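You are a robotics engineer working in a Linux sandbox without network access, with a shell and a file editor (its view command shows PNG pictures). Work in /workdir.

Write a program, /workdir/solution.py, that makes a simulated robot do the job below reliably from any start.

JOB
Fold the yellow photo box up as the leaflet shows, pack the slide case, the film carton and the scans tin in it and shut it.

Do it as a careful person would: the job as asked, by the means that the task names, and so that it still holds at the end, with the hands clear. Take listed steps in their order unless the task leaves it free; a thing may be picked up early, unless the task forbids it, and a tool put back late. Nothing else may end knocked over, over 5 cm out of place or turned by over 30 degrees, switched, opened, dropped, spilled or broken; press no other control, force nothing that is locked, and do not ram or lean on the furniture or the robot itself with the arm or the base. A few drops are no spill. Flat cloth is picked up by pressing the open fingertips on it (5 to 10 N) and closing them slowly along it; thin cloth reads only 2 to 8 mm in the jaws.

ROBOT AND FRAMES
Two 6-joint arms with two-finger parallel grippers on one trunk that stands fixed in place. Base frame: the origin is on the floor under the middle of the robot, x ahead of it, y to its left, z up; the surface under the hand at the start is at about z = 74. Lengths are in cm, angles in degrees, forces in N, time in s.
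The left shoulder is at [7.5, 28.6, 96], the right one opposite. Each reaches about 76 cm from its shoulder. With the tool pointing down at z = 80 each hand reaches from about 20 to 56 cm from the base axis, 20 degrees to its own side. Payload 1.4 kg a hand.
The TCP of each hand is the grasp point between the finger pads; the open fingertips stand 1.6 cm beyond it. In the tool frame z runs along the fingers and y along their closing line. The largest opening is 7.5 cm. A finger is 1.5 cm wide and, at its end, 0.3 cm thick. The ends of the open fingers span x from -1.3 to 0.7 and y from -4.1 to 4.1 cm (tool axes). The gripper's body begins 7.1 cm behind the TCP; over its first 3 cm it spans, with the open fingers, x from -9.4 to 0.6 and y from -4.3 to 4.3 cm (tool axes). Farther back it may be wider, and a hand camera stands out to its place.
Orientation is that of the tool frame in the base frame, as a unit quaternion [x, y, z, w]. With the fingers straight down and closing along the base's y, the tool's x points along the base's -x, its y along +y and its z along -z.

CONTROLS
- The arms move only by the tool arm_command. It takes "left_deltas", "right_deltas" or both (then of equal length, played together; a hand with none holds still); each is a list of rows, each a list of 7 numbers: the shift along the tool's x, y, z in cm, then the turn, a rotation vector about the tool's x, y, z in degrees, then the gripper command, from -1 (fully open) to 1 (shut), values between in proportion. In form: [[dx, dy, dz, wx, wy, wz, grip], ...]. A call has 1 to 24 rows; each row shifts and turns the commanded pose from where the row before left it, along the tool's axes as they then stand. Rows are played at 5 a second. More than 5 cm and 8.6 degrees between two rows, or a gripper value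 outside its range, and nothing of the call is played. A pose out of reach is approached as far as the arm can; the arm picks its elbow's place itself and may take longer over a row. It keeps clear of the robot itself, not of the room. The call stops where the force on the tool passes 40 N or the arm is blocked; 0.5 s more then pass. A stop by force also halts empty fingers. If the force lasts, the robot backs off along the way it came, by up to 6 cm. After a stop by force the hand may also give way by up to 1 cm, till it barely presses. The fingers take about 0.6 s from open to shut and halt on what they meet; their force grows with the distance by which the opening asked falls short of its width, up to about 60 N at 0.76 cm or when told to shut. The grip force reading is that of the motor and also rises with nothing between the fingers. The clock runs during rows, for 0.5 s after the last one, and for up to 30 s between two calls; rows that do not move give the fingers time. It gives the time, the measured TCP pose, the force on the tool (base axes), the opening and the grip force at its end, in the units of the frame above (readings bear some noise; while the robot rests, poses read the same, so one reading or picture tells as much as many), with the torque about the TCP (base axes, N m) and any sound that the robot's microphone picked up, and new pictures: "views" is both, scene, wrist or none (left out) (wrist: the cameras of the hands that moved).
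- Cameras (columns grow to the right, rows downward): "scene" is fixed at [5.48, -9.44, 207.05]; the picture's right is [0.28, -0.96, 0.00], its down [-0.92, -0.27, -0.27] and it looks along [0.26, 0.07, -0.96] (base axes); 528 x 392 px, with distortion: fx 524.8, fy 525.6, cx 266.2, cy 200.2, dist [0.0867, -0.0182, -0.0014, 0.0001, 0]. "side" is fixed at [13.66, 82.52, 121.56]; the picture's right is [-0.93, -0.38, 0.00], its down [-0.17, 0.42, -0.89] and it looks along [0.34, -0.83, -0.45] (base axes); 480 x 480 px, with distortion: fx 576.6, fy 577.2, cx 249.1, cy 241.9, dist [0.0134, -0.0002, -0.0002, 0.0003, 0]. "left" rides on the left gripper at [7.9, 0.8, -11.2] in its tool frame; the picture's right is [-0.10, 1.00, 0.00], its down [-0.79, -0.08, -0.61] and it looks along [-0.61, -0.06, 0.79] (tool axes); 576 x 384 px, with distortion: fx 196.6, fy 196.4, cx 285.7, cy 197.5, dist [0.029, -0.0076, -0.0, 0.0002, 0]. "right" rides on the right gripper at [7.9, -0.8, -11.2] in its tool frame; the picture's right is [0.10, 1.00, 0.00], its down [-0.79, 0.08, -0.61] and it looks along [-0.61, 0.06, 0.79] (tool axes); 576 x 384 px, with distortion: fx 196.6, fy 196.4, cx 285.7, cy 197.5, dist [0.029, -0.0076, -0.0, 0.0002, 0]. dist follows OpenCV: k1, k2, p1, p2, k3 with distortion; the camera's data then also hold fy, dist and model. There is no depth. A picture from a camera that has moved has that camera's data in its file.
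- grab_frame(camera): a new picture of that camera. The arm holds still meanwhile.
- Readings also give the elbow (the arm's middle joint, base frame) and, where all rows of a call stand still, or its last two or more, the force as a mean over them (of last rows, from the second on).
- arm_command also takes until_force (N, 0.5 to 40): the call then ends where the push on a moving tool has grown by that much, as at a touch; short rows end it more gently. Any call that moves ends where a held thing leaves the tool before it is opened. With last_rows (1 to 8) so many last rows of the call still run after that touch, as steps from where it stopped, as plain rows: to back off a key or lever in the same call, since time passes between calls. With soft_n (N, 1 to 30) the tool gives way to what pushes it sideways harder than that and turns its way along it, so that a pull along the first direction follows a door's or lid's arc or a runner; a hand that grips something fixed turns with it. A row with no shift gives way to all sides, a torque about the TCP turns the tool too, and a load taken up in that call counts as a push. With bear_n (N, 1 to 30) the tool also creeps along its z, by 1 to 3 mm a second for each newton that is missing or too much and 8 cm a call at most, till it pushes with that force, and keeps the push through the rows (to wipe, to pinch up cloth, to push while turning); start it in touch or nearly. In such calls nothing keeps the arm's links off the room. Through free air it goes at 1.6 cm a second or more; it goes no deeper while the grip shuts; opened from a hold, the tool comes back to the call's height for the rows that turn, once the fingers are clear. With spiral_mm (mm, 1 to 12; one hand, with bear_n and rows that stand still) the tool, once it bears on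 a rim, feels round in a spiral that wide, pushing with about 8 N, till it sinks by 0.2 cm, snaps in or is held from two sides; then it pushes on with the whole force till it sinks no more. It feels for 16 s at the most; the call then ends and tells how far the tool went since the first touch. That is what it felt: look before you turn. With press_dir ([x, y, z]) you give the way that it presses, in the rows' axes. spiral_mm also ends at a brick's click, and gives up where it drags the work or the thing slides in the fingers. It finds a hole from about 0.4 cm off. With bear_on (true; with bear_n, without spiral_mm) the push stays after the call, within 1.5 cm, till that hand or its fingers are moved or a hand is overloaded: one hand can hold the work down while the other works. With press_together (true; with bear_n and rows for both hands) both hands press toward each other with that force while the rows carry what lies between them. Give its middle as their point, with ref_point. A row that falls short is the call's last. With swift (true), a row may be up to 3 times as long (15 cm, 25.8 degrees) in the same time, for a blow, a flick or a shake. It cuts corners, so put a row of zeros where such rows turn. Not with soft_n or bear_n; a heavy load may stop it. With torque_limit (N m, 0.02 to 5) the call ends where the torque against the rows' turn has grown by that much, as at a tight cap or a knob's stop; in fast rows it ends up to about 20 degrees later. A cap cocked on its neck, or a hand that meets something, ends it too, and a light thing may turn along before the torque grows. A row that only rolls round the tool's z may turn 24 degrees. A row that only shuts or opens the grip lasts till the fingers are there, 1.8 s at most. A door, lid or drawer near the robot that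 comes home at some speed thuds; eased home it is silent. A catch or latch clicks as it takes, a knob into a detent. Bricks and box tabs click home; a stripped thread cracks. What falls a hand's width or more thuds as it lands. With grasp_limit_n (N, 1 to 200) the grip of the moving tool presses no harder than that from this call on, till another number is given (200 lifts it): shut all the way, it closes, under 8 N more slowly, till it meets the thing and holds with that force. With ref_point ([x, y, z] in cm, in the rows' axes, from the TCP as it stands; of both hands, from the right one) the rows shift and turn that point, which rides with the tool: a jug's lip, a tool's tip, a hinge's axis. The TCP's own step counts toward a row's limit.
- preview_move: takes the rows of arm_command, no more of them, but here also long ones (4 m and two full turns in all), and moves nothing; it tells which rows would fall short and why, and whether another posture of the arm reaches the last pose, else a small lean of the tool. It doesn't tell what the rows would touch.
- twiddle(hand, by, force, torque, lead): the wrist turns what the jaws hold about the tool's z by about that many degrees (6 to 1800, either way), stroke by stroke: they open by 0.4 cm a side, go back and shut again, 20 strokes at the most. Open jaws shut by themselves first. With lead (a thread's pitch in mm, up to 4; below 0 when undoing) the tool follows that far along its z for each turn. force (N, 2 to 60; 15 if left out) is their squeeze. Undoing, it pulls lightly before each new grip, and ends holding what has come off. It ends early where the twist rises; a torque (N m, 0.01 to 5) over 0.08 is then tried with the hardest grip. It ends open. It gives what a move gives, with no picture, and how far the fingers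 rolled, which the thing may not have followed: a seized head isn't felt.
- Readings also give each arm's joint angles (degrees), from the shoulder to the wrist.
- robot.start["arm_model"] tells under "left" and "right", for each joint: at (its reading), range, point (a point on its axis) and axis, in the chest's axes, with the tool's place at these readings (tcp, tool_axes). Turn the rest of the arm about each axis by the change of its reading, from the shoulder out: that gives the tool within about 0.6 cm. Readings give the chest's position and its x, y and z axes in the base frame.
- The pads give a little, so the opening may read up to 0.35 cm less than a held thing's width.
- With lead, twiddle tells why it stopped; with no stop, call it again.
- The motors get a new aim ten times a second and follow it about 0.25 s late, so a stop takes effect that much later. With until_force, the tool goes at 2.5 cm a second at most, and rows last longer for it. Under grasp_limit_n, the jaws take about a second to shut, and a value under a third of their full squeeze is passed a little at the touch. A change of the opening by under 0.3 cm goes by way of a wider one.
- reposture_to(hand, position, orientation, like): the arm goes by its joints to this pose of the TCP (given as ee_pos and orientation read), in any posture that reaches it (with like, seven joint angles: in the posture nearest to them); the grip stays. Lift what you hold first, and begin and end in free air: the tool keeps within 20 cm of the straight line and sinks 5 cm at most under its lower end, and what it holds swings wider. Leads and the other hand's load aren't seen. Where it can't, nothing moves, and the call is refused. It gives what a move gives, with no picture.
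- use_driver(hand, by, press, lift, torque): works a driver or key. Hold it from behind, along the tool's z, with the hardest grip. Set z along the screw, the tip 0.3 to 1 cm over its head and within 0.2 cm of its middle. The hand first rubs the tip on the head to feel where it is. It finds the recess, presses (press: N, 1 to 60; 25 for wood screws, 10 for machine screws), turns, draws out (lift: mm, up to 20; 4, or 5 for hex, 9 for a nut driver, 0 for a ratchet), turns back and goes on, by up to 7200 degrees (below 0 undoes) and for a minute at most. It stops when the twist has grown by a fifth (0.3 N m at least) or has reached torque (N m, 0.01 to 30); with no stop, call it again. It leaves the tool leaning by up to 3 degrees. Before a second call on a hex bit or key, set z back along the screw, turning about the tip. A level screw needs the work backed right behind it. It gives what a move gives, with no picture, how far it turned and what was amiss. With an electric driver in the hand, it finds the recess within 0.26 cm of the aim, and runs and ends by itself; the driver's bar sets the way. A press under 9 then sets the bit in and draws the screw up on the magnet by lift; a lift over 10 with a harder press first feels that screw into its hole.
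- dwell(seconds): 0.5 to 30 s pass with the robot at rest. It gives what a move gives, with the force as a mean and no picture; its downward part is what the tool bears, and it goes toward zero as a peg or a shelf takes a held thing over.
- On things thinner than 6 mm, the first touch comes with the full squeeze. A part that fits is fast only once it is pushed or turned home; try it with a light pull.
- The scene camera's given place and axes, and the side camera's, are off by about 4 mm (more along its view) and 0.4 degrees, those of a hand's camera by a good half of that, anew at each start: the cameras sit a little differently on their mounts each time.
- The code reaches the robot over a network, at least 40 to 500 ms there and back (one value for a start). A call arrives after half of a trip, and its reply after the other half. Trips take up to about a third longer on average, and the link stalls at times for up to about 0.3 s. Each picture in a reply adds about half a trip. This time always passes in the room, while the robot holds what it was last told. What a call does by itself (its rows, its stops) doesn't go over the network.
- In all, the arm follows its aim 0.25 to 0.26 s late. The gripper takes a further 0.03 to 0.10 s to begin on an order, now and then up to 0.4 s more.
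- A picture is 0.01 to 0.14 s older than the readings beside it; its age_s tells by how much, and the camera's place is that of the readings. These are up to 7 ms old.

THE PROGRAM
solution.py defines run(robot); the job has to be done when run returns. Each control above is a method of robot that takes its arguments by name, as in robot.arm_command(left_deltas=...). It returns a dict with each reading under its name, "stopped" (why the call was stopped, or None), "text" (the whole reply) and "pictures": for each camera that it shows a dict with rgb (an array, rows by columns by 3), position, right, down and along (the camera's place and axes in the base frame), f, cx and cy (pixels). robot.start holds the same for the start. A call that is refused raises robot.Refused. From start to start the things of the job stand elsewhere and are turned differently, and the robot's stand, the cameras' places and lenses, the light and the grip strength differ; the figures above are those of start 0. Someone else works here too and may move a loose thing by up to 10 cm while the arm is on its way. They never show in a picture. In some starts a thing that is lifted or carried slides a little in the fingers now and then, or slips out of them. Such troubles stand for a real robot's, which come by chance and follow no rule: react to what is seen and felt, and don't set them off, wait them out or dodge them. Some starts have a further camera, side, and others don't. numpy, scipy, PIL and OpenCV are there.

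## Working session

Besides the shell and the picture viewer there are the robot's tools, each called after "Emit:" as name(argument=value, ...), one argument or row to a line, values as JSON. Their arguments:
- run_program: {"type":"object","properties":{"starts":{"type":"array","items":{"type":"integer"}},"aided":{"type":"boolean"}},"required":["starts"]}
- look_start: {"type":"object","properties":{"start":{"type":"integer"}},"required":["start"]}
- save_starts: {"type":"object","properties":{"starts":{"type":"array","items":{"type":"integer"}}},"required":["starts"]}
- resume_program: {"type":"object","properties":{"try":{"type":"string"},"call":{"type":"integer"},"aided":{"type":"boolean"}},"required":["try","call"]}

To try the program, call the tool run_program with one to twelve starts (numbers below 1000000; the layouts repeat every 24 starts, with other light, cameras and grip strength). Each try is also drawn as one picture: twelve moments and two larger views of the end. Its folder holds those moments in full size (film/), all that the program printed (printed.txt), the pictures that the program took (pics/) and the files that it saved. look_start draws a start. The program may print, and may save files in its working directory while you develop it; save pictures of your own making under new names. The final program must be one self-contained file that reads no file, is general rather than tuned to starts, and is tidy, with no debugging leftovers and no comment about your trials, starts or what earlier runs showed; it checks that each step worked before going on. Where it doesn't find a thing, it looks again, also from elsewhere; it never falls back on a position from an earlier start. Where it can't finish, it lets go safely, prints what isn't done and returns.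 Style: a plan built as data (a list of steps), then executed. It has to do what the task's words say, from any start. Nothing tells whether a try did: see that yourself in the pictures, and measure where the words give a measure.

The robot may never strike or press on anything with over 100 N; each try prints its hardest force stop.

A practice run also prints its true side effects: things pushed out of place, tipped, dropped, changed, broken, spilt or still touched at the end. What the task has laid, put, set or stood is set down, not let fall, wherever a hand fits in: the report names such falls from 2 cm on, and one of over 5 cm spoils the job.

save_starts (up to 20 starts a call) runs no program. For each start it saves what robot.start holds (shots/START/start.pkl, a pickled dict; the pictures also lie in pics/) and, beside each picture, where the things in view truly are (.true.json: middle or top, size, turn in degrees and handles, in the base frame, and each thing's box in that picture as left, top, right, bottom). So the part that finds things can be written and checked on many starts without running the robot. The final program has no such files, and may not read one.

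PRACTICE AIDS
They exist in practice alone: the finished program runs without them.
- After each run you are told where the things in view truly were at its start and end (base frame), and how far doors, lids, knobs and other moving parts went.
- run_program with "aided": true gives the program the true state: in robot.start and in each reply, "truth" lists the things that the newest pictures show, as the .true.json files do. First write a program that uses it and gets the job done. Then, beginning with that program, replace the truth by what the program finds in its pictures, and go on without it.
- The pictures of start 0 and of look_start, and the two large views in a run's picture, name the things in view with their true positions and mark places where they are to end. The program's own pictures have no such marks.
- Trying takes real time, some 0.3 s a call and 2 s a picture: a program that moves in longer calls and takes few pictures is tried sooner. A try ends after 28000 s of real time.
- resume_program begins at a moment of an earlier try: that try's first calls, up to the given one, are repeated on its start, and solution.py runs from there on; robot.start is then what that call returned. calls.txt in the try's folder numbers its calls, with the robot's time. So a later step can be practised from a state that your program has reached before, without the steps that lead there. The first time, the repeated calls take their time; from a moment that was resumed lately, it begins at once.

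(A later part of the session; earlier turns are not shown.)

View /workdir/v/scene0.png

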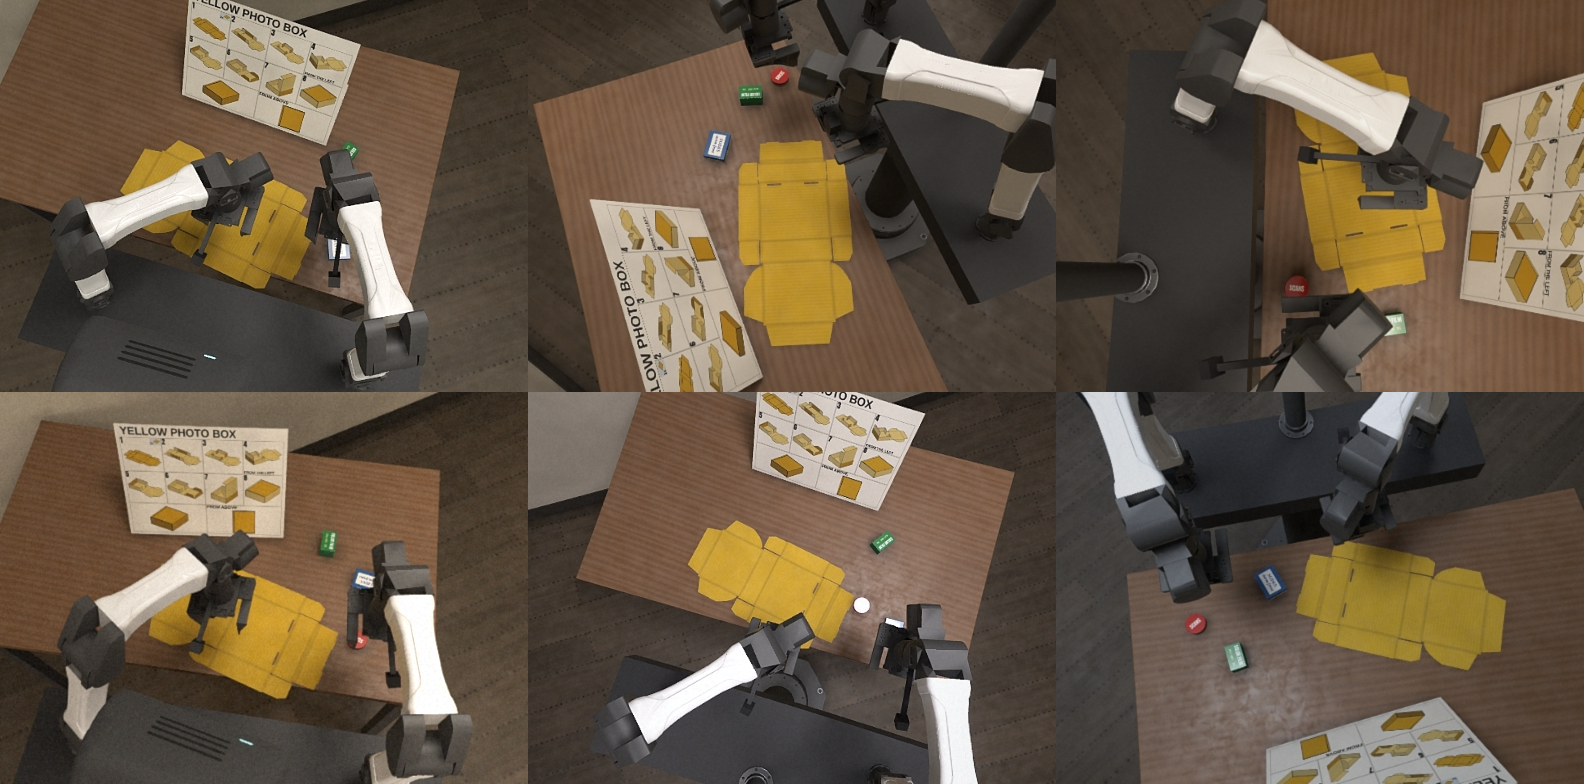

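View /workdir/v/scene1.png

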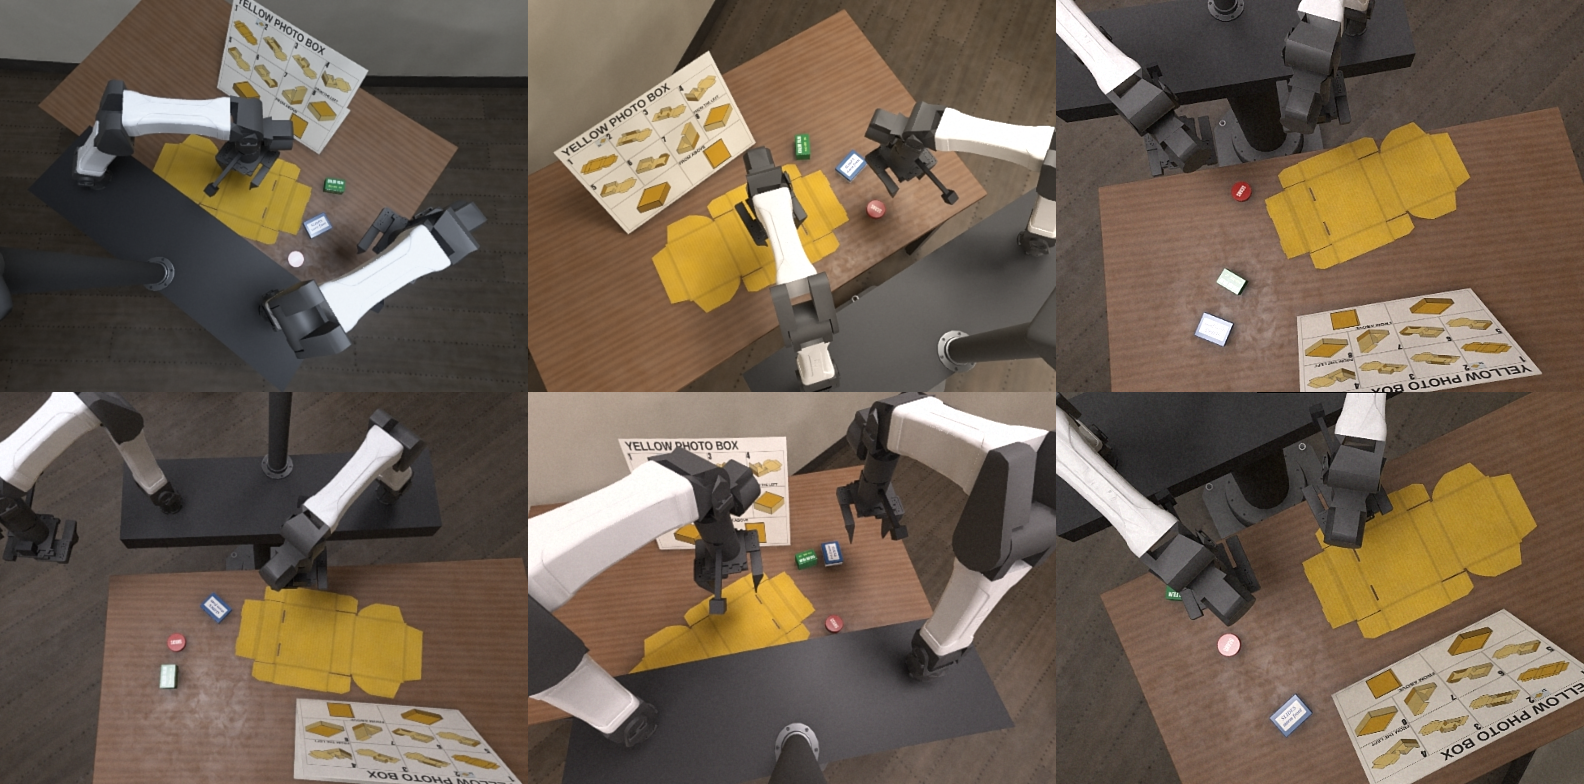

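View /workdir/v/scene2.png

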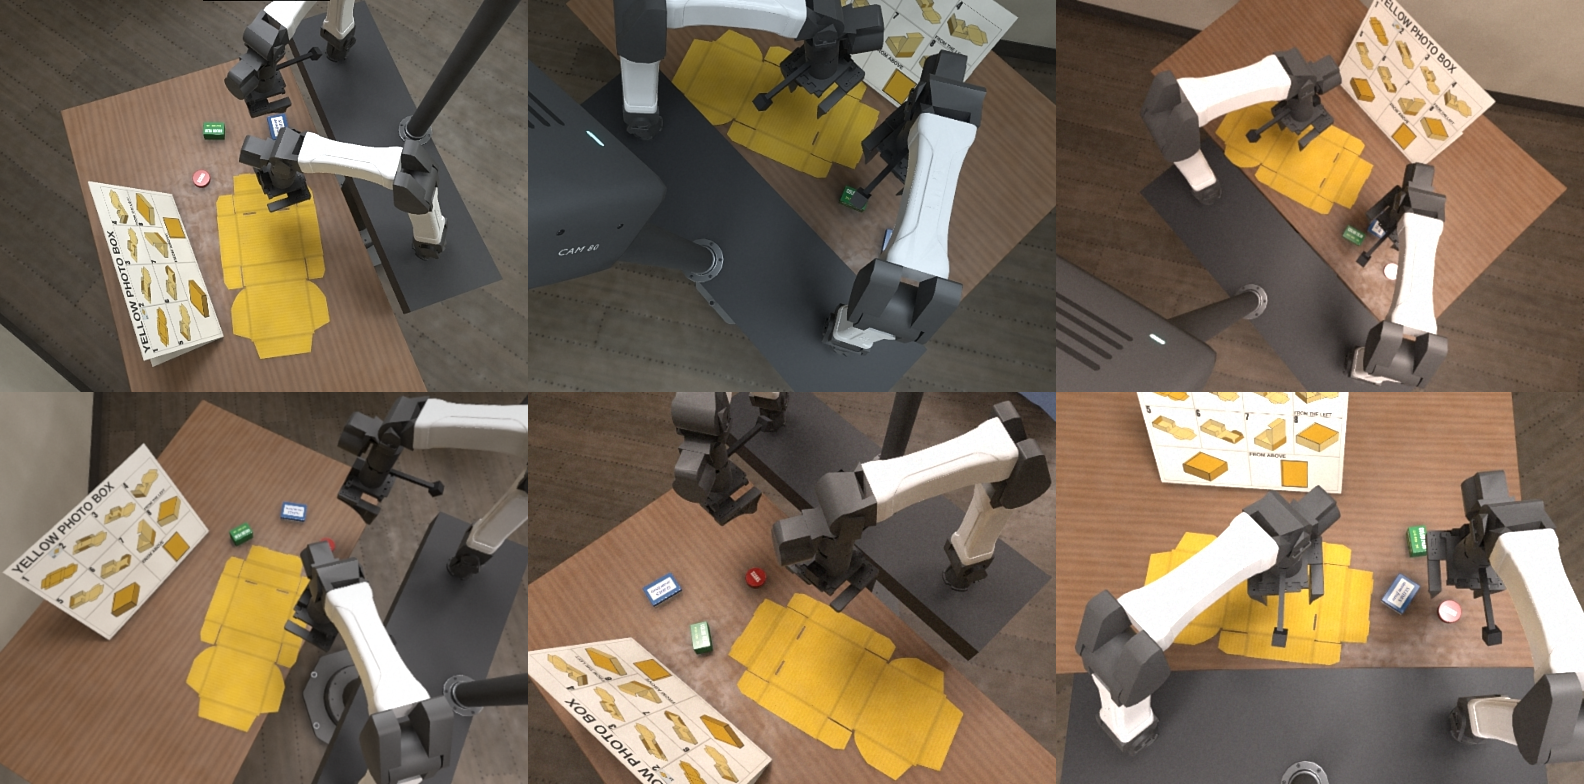

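View /workdir/v/scene3.png

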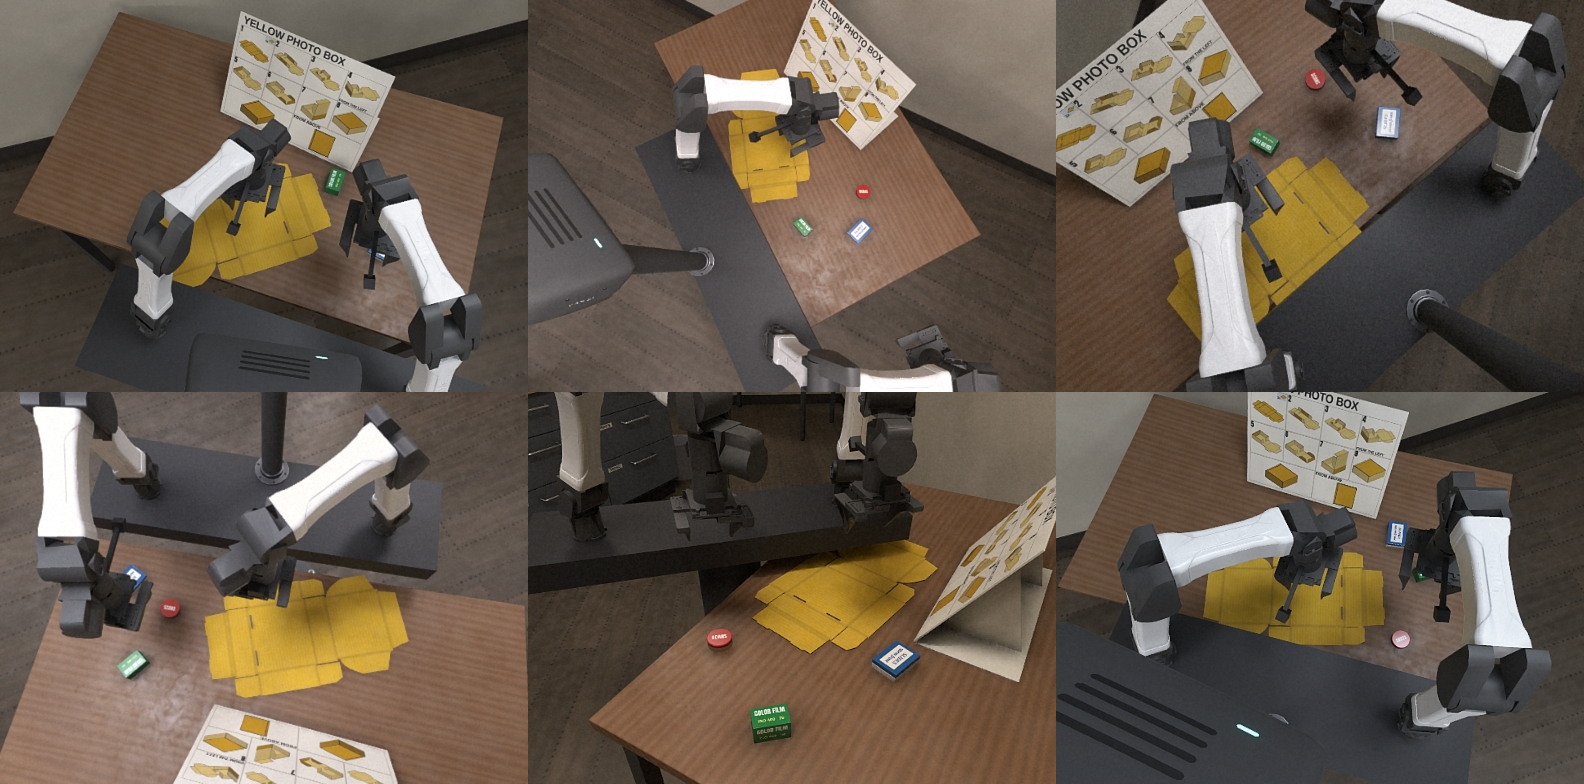

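```bash
cd /workdir; cat > tr.py <<'E'
import json,glob,pickle
def truth(i):
    d={}
    for f in glob.glob(f'shots/{i}/pics/*.true.json'):
        for t in json.load(open(f))['things']: d[t['name']]=t
    return d
def L(i): return pickle.load(open(f'shots/{i}/start.pkl','rb'))
E
python3 -c "
from tr import *
names=set()
for i in range(24):
    d=truth(i); s=L(i); names|=set(d)
    b=d['yellow photo box']
    print(i,b['centre'],b['size'],b['yaw'],'|',*[ (d[n]['centre'],d[n]['yaw']) if n in d else None for n in ['slide case','film carton','scans tin']],'side' in s['pictures'], s['chest position'][2], s['left_ee_pos'],s['right_ee_pos'])
print(names)
for i in range(24):
    d=truth(i); print([d[n]['size'] if n in d else None for n in ['slide case','film carton','scans tin']], L(i)['pictures']['scene']['position'], L(i)['pictures']['scene']['f'],L(i)['pictures']['left']['f'])
"

```

```text
0 [33.5, 5.9, 74.1] [17.3, 15.3, 0.3] -9.0 | ([34.4, -20.0, 75.1], 19.0) ([58.0, -15.9, 75.9], 160.0) ([49.2, -23.4, 74.9], 42.0) True 95.99 [26.46, 6.64, 97.76] [28.75, -16.95, 99.47]
1 [43.2, 7.8, 74.1] [17.3, 15.3, 0.3] -19.0 | ([55.5, -15.4, 75.1], 57.0) ([42.4, -25.9, 75.9], -18.0) ([32.9, -29.0, 74.9], 31.0) True 96.0 [26.96, 5.22, 100.02] [32.84, -22.0, 95.16]
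2 [39.6, 16.5, 74.1] [17.3, 15.3, 0.3] 10.0 | ([30.3, -11.8, 75.1], 111.0) ([42.8, -9.3, 75.9], 8.0) ([24.3, -2.4, 74.9], -4.0) True 96.0 [35.88, 16.94, 95.19] [25.78, -9.27, 101.23]
3 [39.9, -0.2, 74.1] [17.3, 15.3, 0.3] -16.0 | ([57.2, -26.7, 75.1], 80.0) ([66.8, -15.3, 75.9], 178.0) ([40.9, -25.2, 74.9], 67.0) True 96.01 [32.7, 6.8, 95.22] [30.47, -25.36, 102.0]
4 [46.4, 6.8, 74.1] [17.3, 15.3, 0.3] -10.0 | ([43.4, -26.5, 75.1], -178.0) ([68.9, -16.6, 75.9], 145.0) ([48.6, -15.7, 74.9], 83.0) True 96.0 [26.69, 5.52, 95.21] [33.03, -21.66, 98.44]
5 [41.3, 11.0, 74.1] [17.3, 15.3, 0.3] -24.0 | ([32.2, -14.4, 75.1], 19.0) ([49.3, -25.3, 75.9], 8.0) ([39.1, -34.0, 74.9], 122.0) True 96.01 [26.68, 5.78, 97.6] [31.02, -24.58, 100.47]
6 [29.7, -3.8, 74.1] [17.3, 15.3, 0.3] 17.0 | ([33.5, -27.7, 75.1], -27.0) ([46.9, -24.8, 75.9], -62.0) ([21.1, -28.2, 74.9], -25.0) True 95.99 [26.89, -4.67, 95.26] [28.6, -41.57, 101.65]
7 [45.0, 18.8, 74.1] [17.3, 15.3, 0.3] -4.0 | ([47.7, -8.0, 75.1], -73.0) ([59.3, 0.4, 75.9], -28.0) ([34.0, -6.7, 74.9], 25.0) True 95.99 [36.67, 20.56, 95.17] [31.66, -10.5, 95.23]
8 [46.7, 20.6, 74.1] [17.3, 15.3, 0.3] 12.0 | ([71.5, -15.4, 75.1], -121.0) ([61.6, -9.8, 75.9], -130.0) ([39.9, -4.8, 74.9], -42.0) True 95.98 [29.75, 15.1, 101.15] [31.51, -11.52, 95.15]
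9 [42.8, 5.9, 74.1] [17.3, 15.3, 0.3] -11.0 | ([33.7, -19.0, 75.1], -135.0) ([52.1, -31.5, 75.9], 178.0) ([42.9, -29.9, 74.9], 93.0) True 96.0 [27.32, 2.39, 95.23] [21.67, -50.74, 99.64]
10 [26.6, 8.8, 74.1] [17.3, 15.3, 0.3] 25.0 | ([45.0, -20.8, 75.1], 179.0) ([43.8, -12.1, 75.9], 99.0) ([21.9, -15.8, 74.9], -161.0) True 96.0 [26.48, 6.59, 97.34] [36.04, -24.63, 95.17]
11 [47.8, 16.6, 74.1] [17.3, 15.3, 0.3] -1.0 | ([68.3, -18.2, 75.1], 107.0) ([34.5, -28.1, 75.9], -120.0) ([49.2, -24.0, 74.9], -55.0) True 96.0 [32.49, 7.66, 95.24] [35.59, -17.18, 95.21]
12 [41.0, 11.7, 74.1] [17.3, 15.3, 0.3] -12.0 | ([27.7, -18.0, 75.1], 83.0) ([46.0, -22.9, 75.9], -20.0) ([53.9, -10.2, 74.9], -138.0) True 96.0 [32.64, 7.02, 95.24] [29.46, -15.79, 98.66]
13 [35.6, 13.9, 74.1] [17.3, 15.3, 0.3] 22.0 | ([28.4, -26.3, 75.1], 32.0) ([29.6, -11.9, 75.9], -66.0) ([43.5, -14.7, 74.9], -135.0) True 96.0 [32.24, 8.57, 95.23] [30.3, -14.03, 101.32]
14 [35.3, 20.9, 74.1] [17.3, 15.3, 0.3] 19.0 | ([37.1, -9.5, 75.1], 15.0) ([28.4, -6.2, 75.9], -72.0) ([29.6, -21.6, 74.9], 98.0) True 96.0 [32.16, 23.31, 95.15] [31.64, -10.72, 95.19]
15 [47.6, 1.8, 74.1] [17.3, 15.3, 0.3] 12.0 | ([53.4, -30.3, 75.1], 19.0) ([63.5, -15.6, 75.9], 60.0) ([39.5, -24.8, 74.9], 152.0) True 96.01 [27.31, 3.12, 95.18] [31.89, -29.3, 95.16]
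16 [39.2, 21.5, 74.1] [17.3, 15.3, 0.3] 17.0 | ([53.7, -16.6, 75.1], -8.0) ([54.4, -0.7, 75.9], 60.0) ([35.3, -4.1, 74.9], 85.0) True 96.0 [29.1, 16.68, 100.48] [31.82, -10.47, 98.41]
17 [32.7, 4.5, 74.1] [17.3, 15.3, 0.3] -7.0 | ([33.1, -20.9, 75.1], 145.0) ([45.0, -25.2, 75.9], -173.0) ([29.0, -31.4, 74.9], -120.0) True 96.0 [27.45, 1.52, 95.21] [28.65, -27.29, 95.13]
18 [40.5, 17.7, 74.1] [17.3, 15.3, 0.3] 36.0 | ([43.7, -16.5, 75.1], 167.0) ([56.8, 0.4, 75.9], -1.0) ([54.5, -15.1, 74.9], 2.0) True 96.0 [35.59, 17.27, 95.21] [32.05, -9.85, 97.92]
19 [31.5, 26.5, 74.1] [17.3, 15.3, 0.3] -20.0 | ([45.9, -14.9, 75.1], 17.0) ([29.2, -4.6, 75.9], -76.0) ([54.0, -3.5, 74.9], -31.0) True 96.01 [35.35, 17.96, 95.19] [35.81, -47.85, 95.33]
20 [27.5, 11.8, 74.1] [17.3, 15.3, 0.3] 0.0 | ([32.0, -23.7, 75.1], -46.0) ([47.7, 2.4, 75.9], 19.0) ([51.7, -17.2, 74.9], 168.0) True 96.0 [30.49, 14.08, 101.72] [38.1, -19.41, 95.19]
21 [35.6, 9.2, 74.1] [17.3, 15.3, 0.3] 19.0 | ([28.1, -32.3, 75.1], -27.0) ([49.0, -25.3, 75.9], -38.0) ([33.6, -20.2, 74.9], 90.0) True 96.01 [27.05, 3.55, 97.29] [35.73, -23.72, 95.2]
22 [26.2, 20.7, 74.1] [17.3, 15.3, 0.3] 33.0 | ([50.1, 24.0, 75.1], -63.0) ([57.9, -2.0, 75.9], 86.0) ([35.5, -7.1, 74.9], 84.0) True 96.01 [32.04, 23.3, 95.15] [26.97, -4.95, 95.18]
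23 [32.5, -0.8, 74.1] [17.3, 15.3, 0.3] 14.0 | ([56.9, -18.8, 75.1], -174.0) ([47.0, -29.1, 75.9], 121.0) ([26.2, -26.0, 74.9], 128.0) True 96.01 [27.49, 1.1, 95.2] [31.59, -23.77, 101.72]
{'yellow photo box left front ear', 'yellow photo box right back ear', 'yellow photo box right front ear', 'yellow photo box lid flap', 'film carton', 'yellow photo box back wall', 'yellow photo box lid', 'yellow photo box right lid wing', 'yellow photo box wall top', 'yellow photo box left back ear', 'yellow photo box right side', 'yellow photo box left side', 'leaflet', 'yellow photo box inside', 'slide case', 'scans tin', 'yellow photo box left lid wing', 'yellow photo box', 'yellow photo box inner wall', 'yellow photo box front wall'}
[[7.5, 5.5, 2.2], [6.0, 3.8, 3.8], [5.0, 5.0, 1.9]] [  5.48  -9.44 207.05] 524.8 196.6
[[7.5, 5.5, 2.2], [6.0, 3.8, 3.8], [5.0, 5.0, 1.9]] [ 54.15  35.71 173.77] 413.0 196.6
[[7.5, 5.5, 2.2], [6.0, 3.8, 3.8], [5.0, 5.0, 1.9]] [ 29.37   1.82 172.6 ] 467.5 196.6
[[7.5, 5.5, 2.2], [6.0, 3.8, 3.8], [5.0, 5.0, 1.9]] [ -4.33  -8.76 201.89] 524.8 196.6
[[7.5, 5.5, 2.2], [6.0, 3.8, 3.8], [5.0, 5.0, 1.9]] [ 36.32   1.83 179.72] 342.8 196.6
[[7.5, 5.5, 2.2], [6.0, 3.8, 3.8], [5.0, 5.0, 1.9]] [ 67.48  -7.77 177.85] 418.8 196.6
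[[7.5, 5.5, 2.2], [6.0, 3.8, 3.8], [5.0, 5.0, 1.9]] [ 12.14 -23.89 175.09] 322.8 196.6
[[7.5, 5.5, 2.2], [6.0, 3.8, 3.8], [5.0, 5.0, 1.9]] [  9.2   33.16 209.06] 524.8 196.6
[[7.5, 5.5, 2.2], [6.0, 3.8, 3.8], [5.0, 5.0, 1.9]] [ 70.18  10.37 183.12] 440.1 196.6
[[7.5, 5.5, 2.2], [6.0, 3.8, 3.8], [5.0, 5.0, 1.9]] [ 62.93  -6.13 186.38] 403.5 196.6
[[7.5, 5.5, 2.2], [6.0, 3.8, 3.8], [5.0, 5.0, 1.9]] [  1.42  -1.09 148.29] 262.8 196.6
[[7.5, 5.5, 2.2], [6.0, 3.8, 3.8], [5.0, 5.0, 1.9]] [ 57.1   -5.85 183.52] 495.4 196.6
[[7.5, 5.5, 2.2], [6.0, 3.8, 3.8], [5.0, 5.0, 1.9]] [ 52.18  41.72 207.88] 493.2 196.6
[[7.5, 5.5, 2.2], [6.0, 3.8, 3.8], [5.0, 5.0, 1.9]] [  5.25 -17.   175.16] 427.6 196.6
[[7.5, 5.5, 2.2], [6.0, 3.8, 3.8], [5.0, 5.0, 1.9]] [ 15.75  -6.41 177.74] 333.9 196.6
[[7.5, 5.5, 2.2], [6.0, 3.8, 3.8], [5.0, 5.0, 1.9]] [ 32.23  25.86 172.66] 356.3 196.6
[[7.5, 5.5, 2.2], [6.0, 3.8, 3.8], [5.0, 5.0, 1.9]] [ 61.53  38.83 175.19] 458.9 196.6
[[7.5, 5.5, 2.2], [6.0, 3.8, 3.8], [5.0, 5.0, 1.9]] [ 11.02  -3.7  176.16] 463.5 196.6
[[7.5, 5.5, 2.2], [6.0, 3.8, 3.8], [5.0, 5.0, 1.9]] [ -1.77   1.14 208.95] 524.8 196.6
[[7.5, 5.5, 2.2], [6.0, 3.8, 3.8], [5.0, 5.0, 1.9]] [ 21.19 -14.99 190.44] 327.2 196.6
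[[7.5, 5.5, 2.2], [6.0, 3.8, 3.8], [5.0, 5.0, 1.9]] [ 20.98   8.92 177.21] 422.4 196.6
[[7.5, 5.5, 2.2], [6.0, 3.8, 3.8], [5.0, 5.0, 1.9]] [ 57.46   8.6  176.62] 403.1 196.6
[[7.5, 5.5, 2.2], [6.0, 3.8, 3.8], [5.0, 5.0, 1.9]] [101.   -10.27 135.21] 442.2 196.6
[[7.5, 5.5, 2.2], [6.0, 3.8, 3.8], [5.0, 5.0, 1.9]] [  3.88  -9.22 172.78] 355.6 196.6
```

```bash
cd /workdir; python3 -c "
from tr import *
import numpy as np
acc={}
for i in range(24):
    d=truth(i); b=d['yellow photo box']; c=np.array(b['centre']); a=np.radians(b['yaw'])
    R=np.array([[np.cos(a),-np.sin(a),0],[np.sin(a),np.cos(a),0],[0,0,1]])
    for n,t in d.items():
        if 'pivot' in t:
            acc.setdefault(n,[]).append(np.r_[R.T@(np.array(t['centre'])-c),R.T@(np.array(t['pivot'])-c),R.T@np.array(t['axis']), R.T@(np.array(t['handles'][0])-c) if 'handles' in t else [0,0,0], t['shut_open']])
    if 'leaflet' in d:
        t=d['leaflet']; print(i,t['centre'],t['size'],t['yaw'],t['tilt'],t['foot_top_z'], np.round(R.T@(np.array(t['centre'])-c),1))
np.set_printoptions(suppress=True,precision=2,linewidth=200)
for n,v in acc.items(): print(n[17:].ljust(16),len(v),np.mean(v,0))
print([('side' in L(i)['pictures']) for i in range(24)])
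import cv2
ims=[]
for i,(x0,y0,x1,y1) in [(3,(105,20,295,155)),(20,(0,0,230,230))]:
    im=L(i)['pictures']['scene']['rgb'][y0:y1,x0:x1]
    cv2.imwrite(f'v/leaf{i}.png',cv2.resize(im,None,fx=6,fy=6,interpolation=cv2.INTER_CUBIC)[...,::-1])
ims=[L(i)['pictures']['side']['rgb'] for i in range(24)]
ims=[cv2.resize(m,(320,320)) for m in ims]
cv2.imwrite('v/side.png',np.vstack([np.hstack(ims[k*6:k*6+6]) for k in range(4)])[...,::-1])
"

```

```text
13 [62.3, 10.9, 87.3] [42.0, 19.3, 26.5] -84.0 0 [74.0, 100.5] [ 23.6 -12.8  13.2]
left side        24 [-11.31   0.02   0.    -8.65   0.01   0.     0.     1.     0.     0.     0.     0.    90.     0.  ]
left front ear   23 [-11.32 -10.23   0.   -11.38  -7.31   0.    -1.     0.     0.   -10.26 -12.5    0.    90.     0.  ]
front wall       24 [ -0.   -10.33   0.    -0.01  -7.66   0.    -1.     0.     0.     0.     0.     0.    90.     0.  ]
inner wall       24 [ -0.01 -16.26   0.    -0.01 -13.64   0.    -1.     0.     0.    -0.02 -18.06   0.    90.     0.  ]
left back ear    24 [-11.29  10.27   0.   -11.36   7.35   0.     1.    -0.     0.   -10.23  12.54   0.    90.     0.  ]
back wall        24 [ 0.02 10.33  0.    0.01  7.65  0.    1.   -0.    0.    0.    0.    0.   90.    0.  ]
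wall top         24 [ -0.03 -13.32   0.    -0.02 -12.97   0.    -1.     0.     0.     0.     0.     0.    90.     0.  ]
right side       23 [11.31 -0.01  0.    8.65 -0.02  0.   -0.   -1.    0.    0.    0.    0.   90.    0.  ]
right front ear  18 [ 11.3  -10.26   0.    11.37  -7.33   0.    -1.     0.     0.    10.87 -12.53   0.    90.     0.  ]
right back ear   17 [11.32 10.23  0.   11.38  7.29  0.    1.   -0.    0.   10.89 12.5   0.   90.    0.  ]
left lid wing    16 [-10.17  20.49   0.    -8.14  20.16   0.     0.     1.     0.   -11.83  21.74   0.    90.     0.  ]
lid              18 [ 0.02 20.13  0.    0.   12.95  0.    1.   -0.    0.    0.    0.    0.   90.    0.  ]
lid flap         1 [-0.08 29.46  0.   -0.04 27.2   0.    1.    0.    0.   -0.08 30.89  0.   90.    0.  ]
right lid wing   3 [10.27 20.42  0.    8.26 20.1   0.   -0.   -1.    0.   11.96 21.67  0.   90.    0.  ]
[True, True, True, True, True, True, True, True, True, True, True, True, True, True, True, True, True, True, True, True, True, True, True, True]
```

View /workdir/v/leaf3.png

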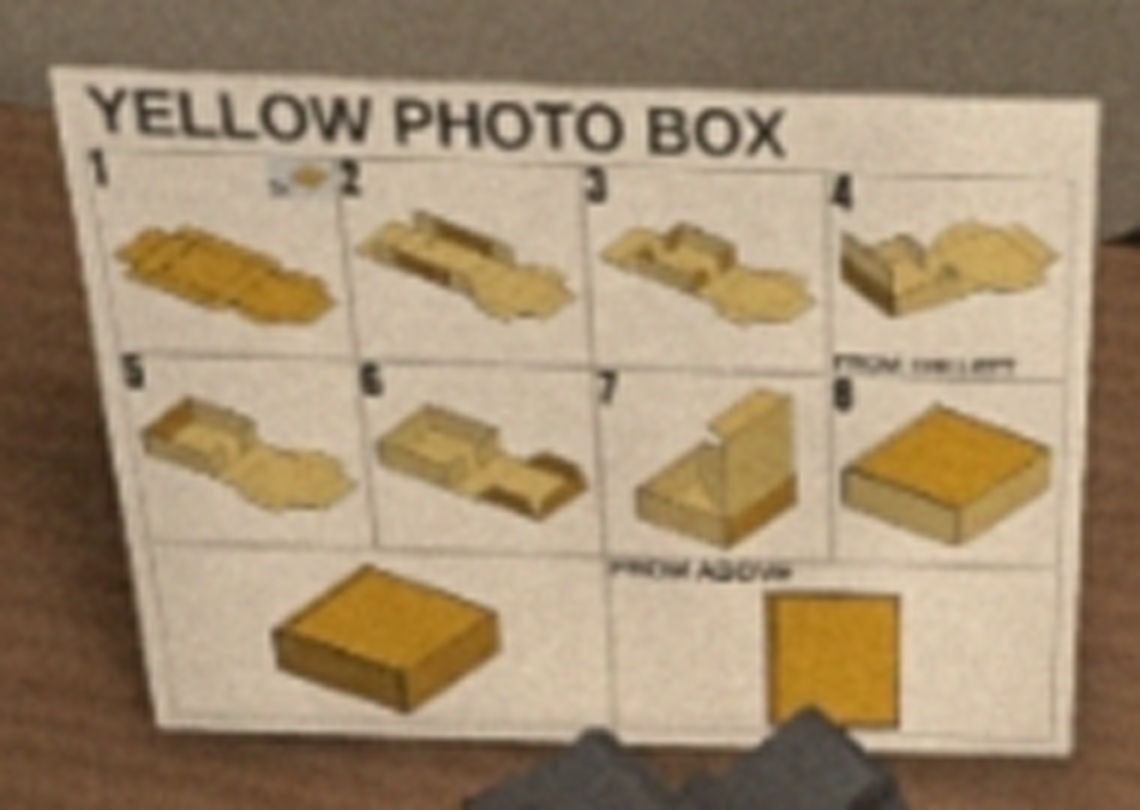

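View /workdir/v/side.png

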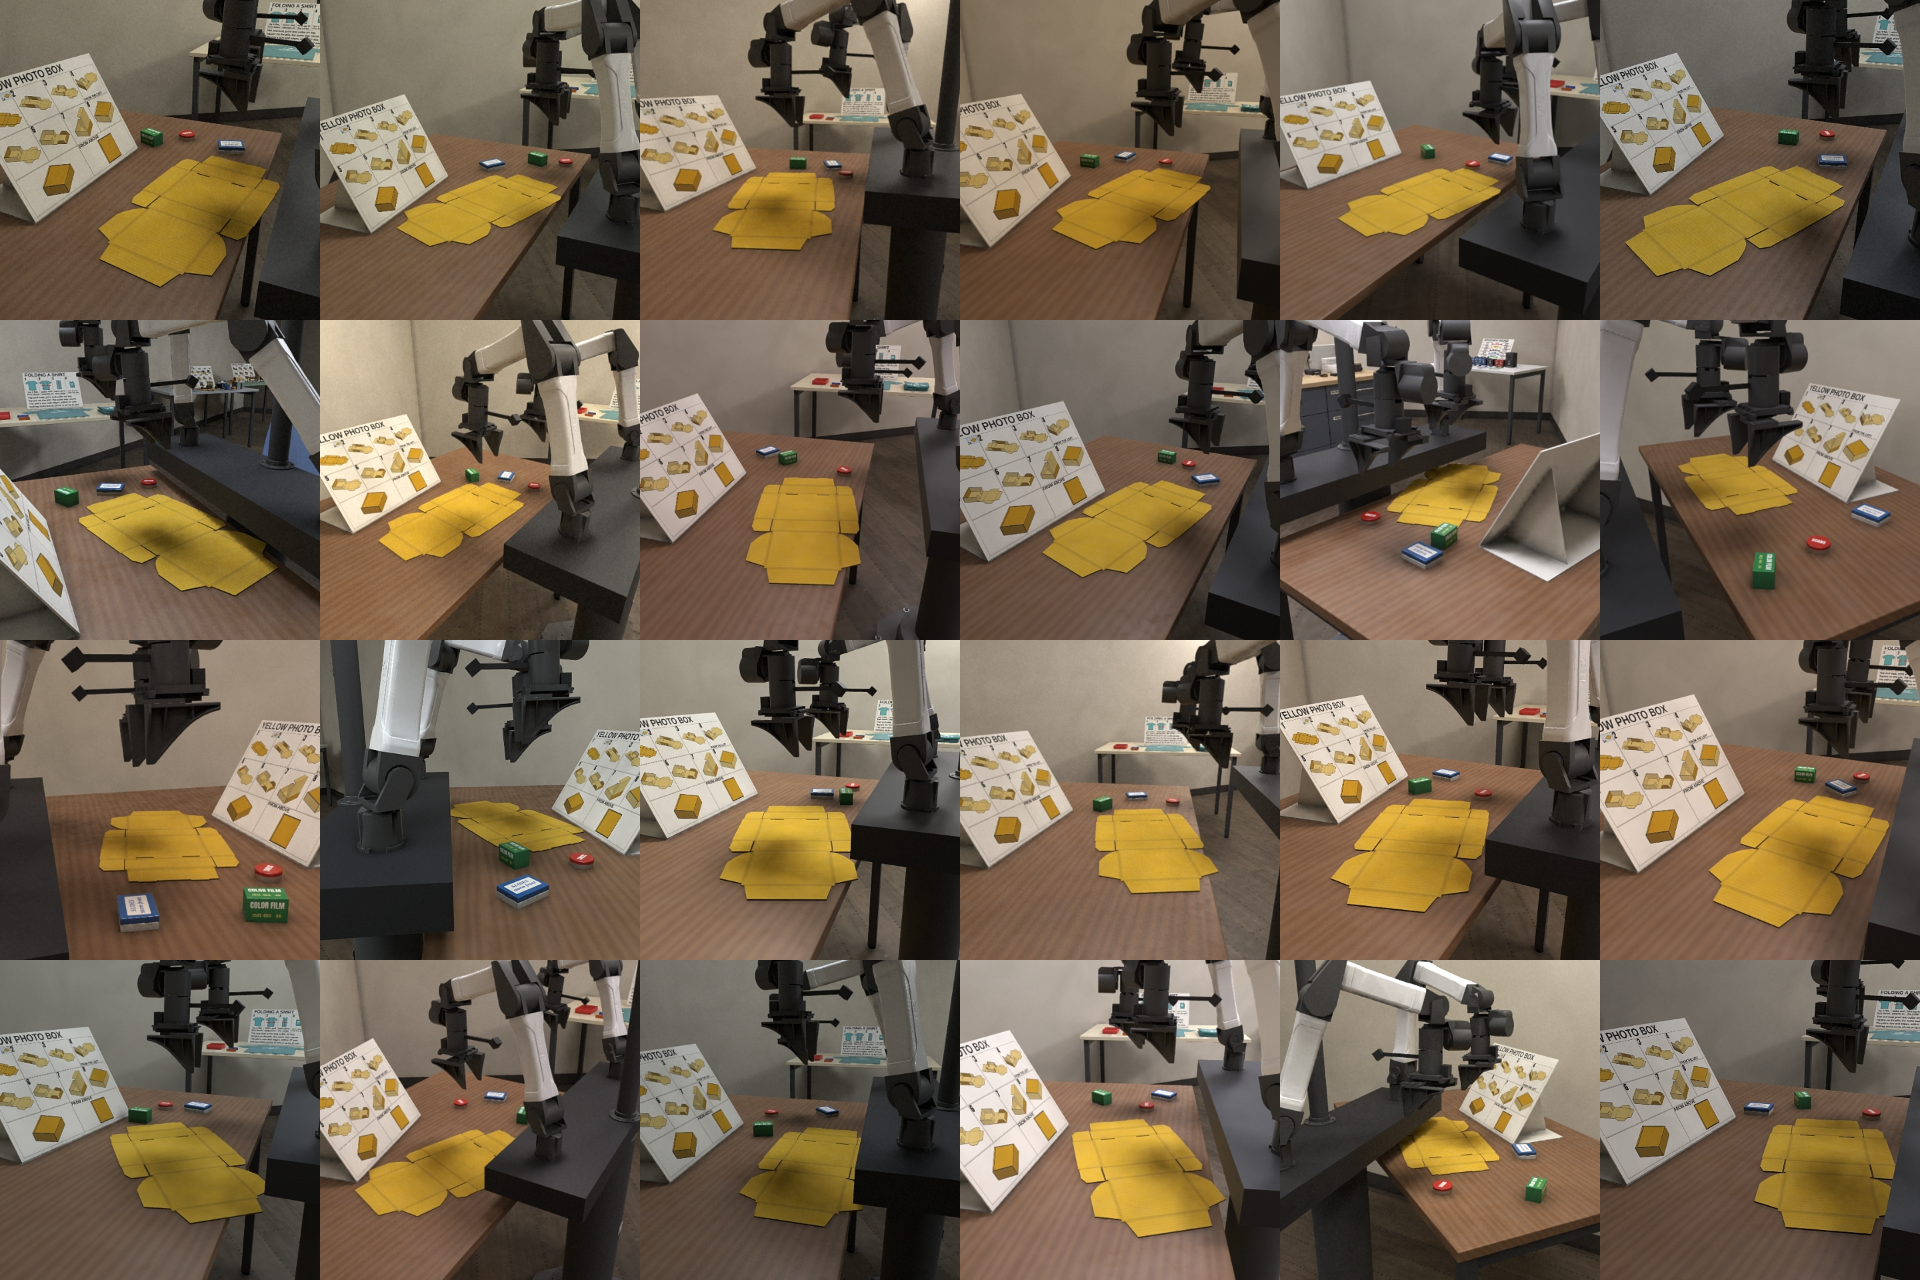

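```bash
cd /workdir; mkdir -p dev; cat > dev/base0.py <<'E'
import numpy as np, cv2, pickle
from scipy.spatial.transform import Rotation as Rot, Slerp
np.set_printoptions(suppress=True,precision=2,linewidth=200)
def frame(z,x):
    z=np.array(z,float); z/=np.linalg.norm(z); x=np.array(x,float); x-=z*(x@z); x/=np.linalg.norm(x)
    return np.column_stack([x,np.cross(z,x),z])
DOWN=frame([0,0,-1],[-1,0,0])
class Bot:
    def __init__(s,robot):
        s.r=robot; s.last=robot.start; s.n=0
        s.cmd={h:s.pose(h) for h in ('left','right')}; s.grip={'left':-1,'right':-1}
    def pose(s,h):
        return np.array(s.last[h+'_ee_pos'],float),Rot.from_quat(s.last[h+'_orientation']).as_matrix()
    def rows(s,h,p,R,n=None,step=3.,g=None):
        p0,R0=s.cmd[h]; p=np.array(p,float)
        rv=Rot.from_matrix(R0.T@R).as_rotvec(degrees=True)
        n=n or max(1,int(np.ceil(max(np.linalg.norm(p-p0)/step,np.linalg.norm(rv)/8))))
        if g is not None: s.grip[h]=g
        out=[]
        for i in range(n):
            Ri=R0@Rot.from_rotvec(rv*i/n,degrees=True).as_matrix()
            out.append([*map(float,Ri.T@(p-p0)/n),*map(float,rv/n),s.grip[h]])
        s.cmd[h]=(p,R)
        return out
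    def go(s,h,p,R,g=None,step=3.,n=None,**k):
        rows=s.rows(h,p,R,n,step,g)
        for i in range(0,len(rows),24):
            s.last=s.r.arm_command(**{h+'_deltas':rows[i:i+24]},**k)
        q,Q=s.pose(h)
        print(h,'cmd',np.array(p),'err',q-p,Rot.from_matrix(Q@R.T).as_rotvec(degrees=True),'F',s.last[h+'_contact_force'],'gap',s.last[h+'_finger_gap'],s.last['stopped'],s.last[h+'_joint angles'])
    def pic(s,c):
        r=s.r.grab_frame(camera=c); return r
E
cat dev/base0.py > solution.py; cat >> solution.py <<'E'
def run(robot):
    b=Bot(robot)
    print([a for a in dir(robot) if not a.startswith('_')])
    print(robot.start.keys())
    b.go('right',[30,-30,100],DOWN)
    print(b.last['text']); print(b.last.keys())
    b.go('left',[36,8,90],DOWN)
    r=b.pic('left'); print(r.keys(), r['text'])
    b.go('left',[36,8,90],DOWN,n=2)
    b.go('left',[36,8,90],DOWN,n=2)
    b.go('left',[37,8,90],DOWN,n=2)
    b.go('left',[36,8,90],DOWN,n=2)
    b.go('left',[36,22,90],DOWN); b.pic('left')
    b.go('left',[50,14,96],frame([.8,0,-1],[-1,0,0])); b.pic('left')
    b.go('left',[36,40,92],DOWN); b.pic('side')
    b.go('left',[36,40,92],frame([0,0,-1],[0,1,0])); b.pic('side')
    b.go('left',[36,40,92],frame([0,0,-1],[0,1,0]),g=1,n=5); b.pic('side'); b.pic('left'); b.pic('scene')
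E
```

```text
(no output)
```

Emit:
run_program(
  starts=[0],
  aided=true,
)

```text
start 0: the program ran to its end; ended at 20 s after 19 calls; force stops 0; side effects: none; picture: runs/003_start0/film.png
truly, at the start (base frame, cm): yellow photo box middle [33.5, 5.9, 74.1], turned -9.0 degrees; slide case middle [34.4, -20.0, 75.1], turned 19.0 degrees; yellow photo box inside top [33.5, 6.1, 74.3], turned -9.0 degrees; film carton middle [58.0, -15.9, 75.9], turned 160.0 degrees; scans tin middle [49.2, -23.4, 74.9], turned 42.0 degrees; yellow photo box left side middle [22.3, 7.8, 74.1], turned to -0.0 degrees (shut 90.0, open 0.0); yellow photo box left front ear middle [20.7, -2.3, 74.1], turned to -0.0 degrees (shut 90.0, open 0.0); yellow photo box front wall middle [31.8, -4.2, 74.1], turned to -0.0 degrees (shut 90.0, open 0.0); yellow photo box inner wall middle [30.9, -10.1, 74.1], turned to -0.0 degrees (shut 90.0, open 0.0); yellow photo box left back ear middle [24.0, 17.9, 74.1], turned to 0.0 degrees (shut 90.0, open 0.0); yellow photo box back wall middle [35.2, 16.1, 74.1], turned to -0.0 degrees (shut 90.0, open 0.0); yellow photo box wall top middle [31.3, -7.2, 74.1], turned to -0.0 degrees (shut 90.0, open 0.0); yellow photo box right side middle [44.7, 4.1, 74.1], turned to -0.0 degrees (shut 90.0, open 0.0); yellow photo box right front ear middle [43.0, -6.0, 74.1], turned to -0.0 degrees (shut 90.0, open 0.0); yellow photo box right back ear middle [46.3, 14.2, 74.1], turned to 0.0 degrees (shut 90.0, open 0.0); yellow photo box left lid wing middle [26.7, 27.8, 74.1], turned to 0.0 degrees (shut 90.0, open 0.0)
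truly, at the end (base frame, cm): yellow photo box middle [33.5, 5.9, 74.1], turned -9.0 degrees; slide case middle [34.4, -20.0, 75.1], turned 19.0 degrees; yellow photo box inside top [33.5, 6.1, 74.3], turned -9.0 degrees; film carton middle [58.0, -15.9, 75.9], turned 160.0 degrees; scans tin middle [49.2, -23.4, 74.9], turned 42.0 degrees; yellow photo box lid flap middle [38.3, 35.0, 74.1], turned to 0.0 degrees (shut 90.0, open 0.0); yellow photo box lid middle [36.8, 25.8, 74.1], turned to 0.0 degrees (shut 90.0, open 0.0); yellow photo box left lid wing middle [26.7, 27.8, 74.1], turned to 0.0 degrees (shut 90.0, open 0.0); yellow photo box right lid wing middle [46.9, 24.5, 74.1], turned to 0.0 degrees (shut 90.0, open 0.0); yellow photo box back wall middle [35.2, 16.1, 74.1], turned to -0.0 degrees (shut 90.0, open 0.0); yellow photo box left back ear middle [24.0, 17.9, 74.1], turned to 0.0 degrees (shut 90.0, open 0.0); yellow photo box inner wall middle [30.9, -10.1, 74.1], turned to -0.0 degrees (shut 90.0, open 0.0); yellow photo box right back ear middle [46.3, 14.2, 74.1], turned to 0.0 degrees (shut 90.0, open 0.0); yellow photo box wall top middle [31.3, -7.2, 74.1], turned to -0.0 degrees (shut 90.0, open 0.0); yellow photo box front wall middle [31.8, -4.2, 74.1], turned to -0.0 degrees (shut 90.0, open 0.0); yellow photo box right front ear middle [43.0, -6.0, 74.1], turned to -0.0 degrees (shut 90.0, open 0.0)
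truly, parts that move: yellow photo box left side turns from 90 (shut) to 0 (open) degrees: -0 at the start, -0 to -0 on the way, -0 at the end; yellow photo box left front ear turns from 90 (shut) to 0 (open) degrees: -0 at the start, -0 to -0 on the way, -0 at the end; yellow photo box front wall turns from 90 (shut) to 0 (open) degrees: -0 at the start, -0 to -0 on the way, -0 at the end; yellow photo box inner wall turns from 90 (shut) to 0 (open) degrees: -0 at the start, -0 to -0 on the way, -0 at the end; yellow photo box left back ear turns from 90 (shut) to 0 (open) degrees: 0 at the start, 0 to 0 on the way, 0 at the end; yellow photo box back wall turns from 90 (shut) to 0 (open) degrees: -0 at the start, -0 to -0 on the way, -0 at the end; yellow photo box wall top turns from 90 (shut) to 0 (open) degrees: -0 at the start, -0 to -0 on the way, -0 at the end; yellow photo box right side turns from 90 (shut) to 0 (open) degrees: -0 at the start, -0 to -0 on the way, -0 at the end
finger_gap: 7.5
left_grip_force: 0.1
left_joint angles: [43.1, 14.9, 0.0, 88.3, 76.5, 89.5, 42.5]
left_elbow: [12.4, 23.99, 121.5]
right_ee_pos: [30.09, -29.86, 99.85]
right_orientation: [0.009, 1.0, 0.0, 0.002]
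right_contact_force: [-2.1, 0.5, -2.0]
right_wrist_torque: [0.03, -0.03, -0.02]
right_finger_gap: 7.5
right_grip_force: 0.1
right_joint angles: [0.1, 2.7, 0.0, 97.6, 79.5, 90.0, 1.1]
right_elbow: [9.19, -29.98, 122.4]
right joints allow a turn about the tool's z of: [120.0, -120.0]
chest position: [-0.0, 0.0, 95.99]
chest axes: [[1.0, 0.0, 0.0], [0.0, 1.0, 0.0], [0.0, 0.0, 1.0]]
dict_keys(['stopped', 'text', 'time_s', 'left_ee_pos', 'left_orientation', 'left_contact_force', 'left_wrist_torque', 'left_finger_gap', 'left_grip_force', 'left_joint angles', 'left_elbow', 'right_ee_pos', 'right_orientation', 'right_contact_force', 'right_wrist_torque', 'right_finger_gap', 'right_grip_force', 'right_joint angles', 'right_elbow', "right joints allow a turn about the tool's z of", 'chest position', 'chest axes', 'truth', 'pictures'])
left cmd [36  8 90] err [-0.47 -0.23 -0.03] [0.   0.34 0.46] F [-3.1, 1.8, 0.0] gap 7.5 None [33.1, 31.7, 0.0, 82.4, 66.2, 89.8, 33.7]
dict_keys(['stopped', 'text', 'taken', 'truth', 'pictures']) taken
left cmd [36  8 90] err [-0.35 -0.25 -0.06] [-0.11  0.23  0.23] F [-2.7, 1.9, 0.5] gap 7.5 None [33.1, 31.7, 0.0, 82.3, 66.0, 89.8, 33.3]
left cmd [36  8 90] err [-0.35 -0.26 -0.06] [-0.11  0.23  0.23] F [-2.9, 1.3, -0.7] gap 7.5 None [33.1, 31.7, 0.0, 82.3, 66.0, 89.8, 33.3]
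left cmd [37  8 90] err [ 0.04 -0.37  0.03] [-0.46 -0.46  0.34] F [-4.4, 2.4, -0.5] gap 7.5 None [32.2, 33.8, 0.0, 78.7, 66.8, 89.8, 32.5]
left cmd [36  8 90] err [-0.07 -0.05 -0.18] [ 0.11  0.46 -0.34] F [3.8, -1.6, 0.6] gap 7.5 None [32.7, 32.5, 0.0, 81.4, 66.6, 89.8, 32.4]
left cmd [36 22 90] err [-0.17 -0.13 -0.1 ] [0.23 0.57 1.03] F [3.2, -1.2, -0.9] gap 7.5 None [13.2, 20.3, 0.0, 99.4, 61.0, 90.0, 14.3]
left cmd [50 14 96] err [-0.36  0.12 -0.1 ] [-0.2  1.1 -0.8] F [0.7, 0.6, -0.1] gap 7.5 None [23.1, 19.6, 0.0, 91.1, 33.8, 103.3, 18.2]
left cmd [36 40 92] err [ 0.18  0.01 -0.03] [-0.23 -0.92  1.15] F [-2.4, -0.6, -0.3] gap 7.5 None [-16.5, 19.7, 0.0, 95.0, 64.4, 89.6, -15.2]
left cmd [36 40 92] err [-0.19 -0.11 -0.13] [-0.49  0.81  1.94] F [2.1, 0.4, -1.0] gap 7.5 None [-10.5, 9.4, 0.0, 108.4, 63.0, 89.8, -98.7]
left cmd [36 40 92] err [-0.08 -0.09 -0.12] [-0.41  0.73  0.49] F [2.0, -0.4, 0.3] gap 0.0 None [-10.6, 9.4, 0.0, 108.4, 63.0, 89.7, -100.1]
```

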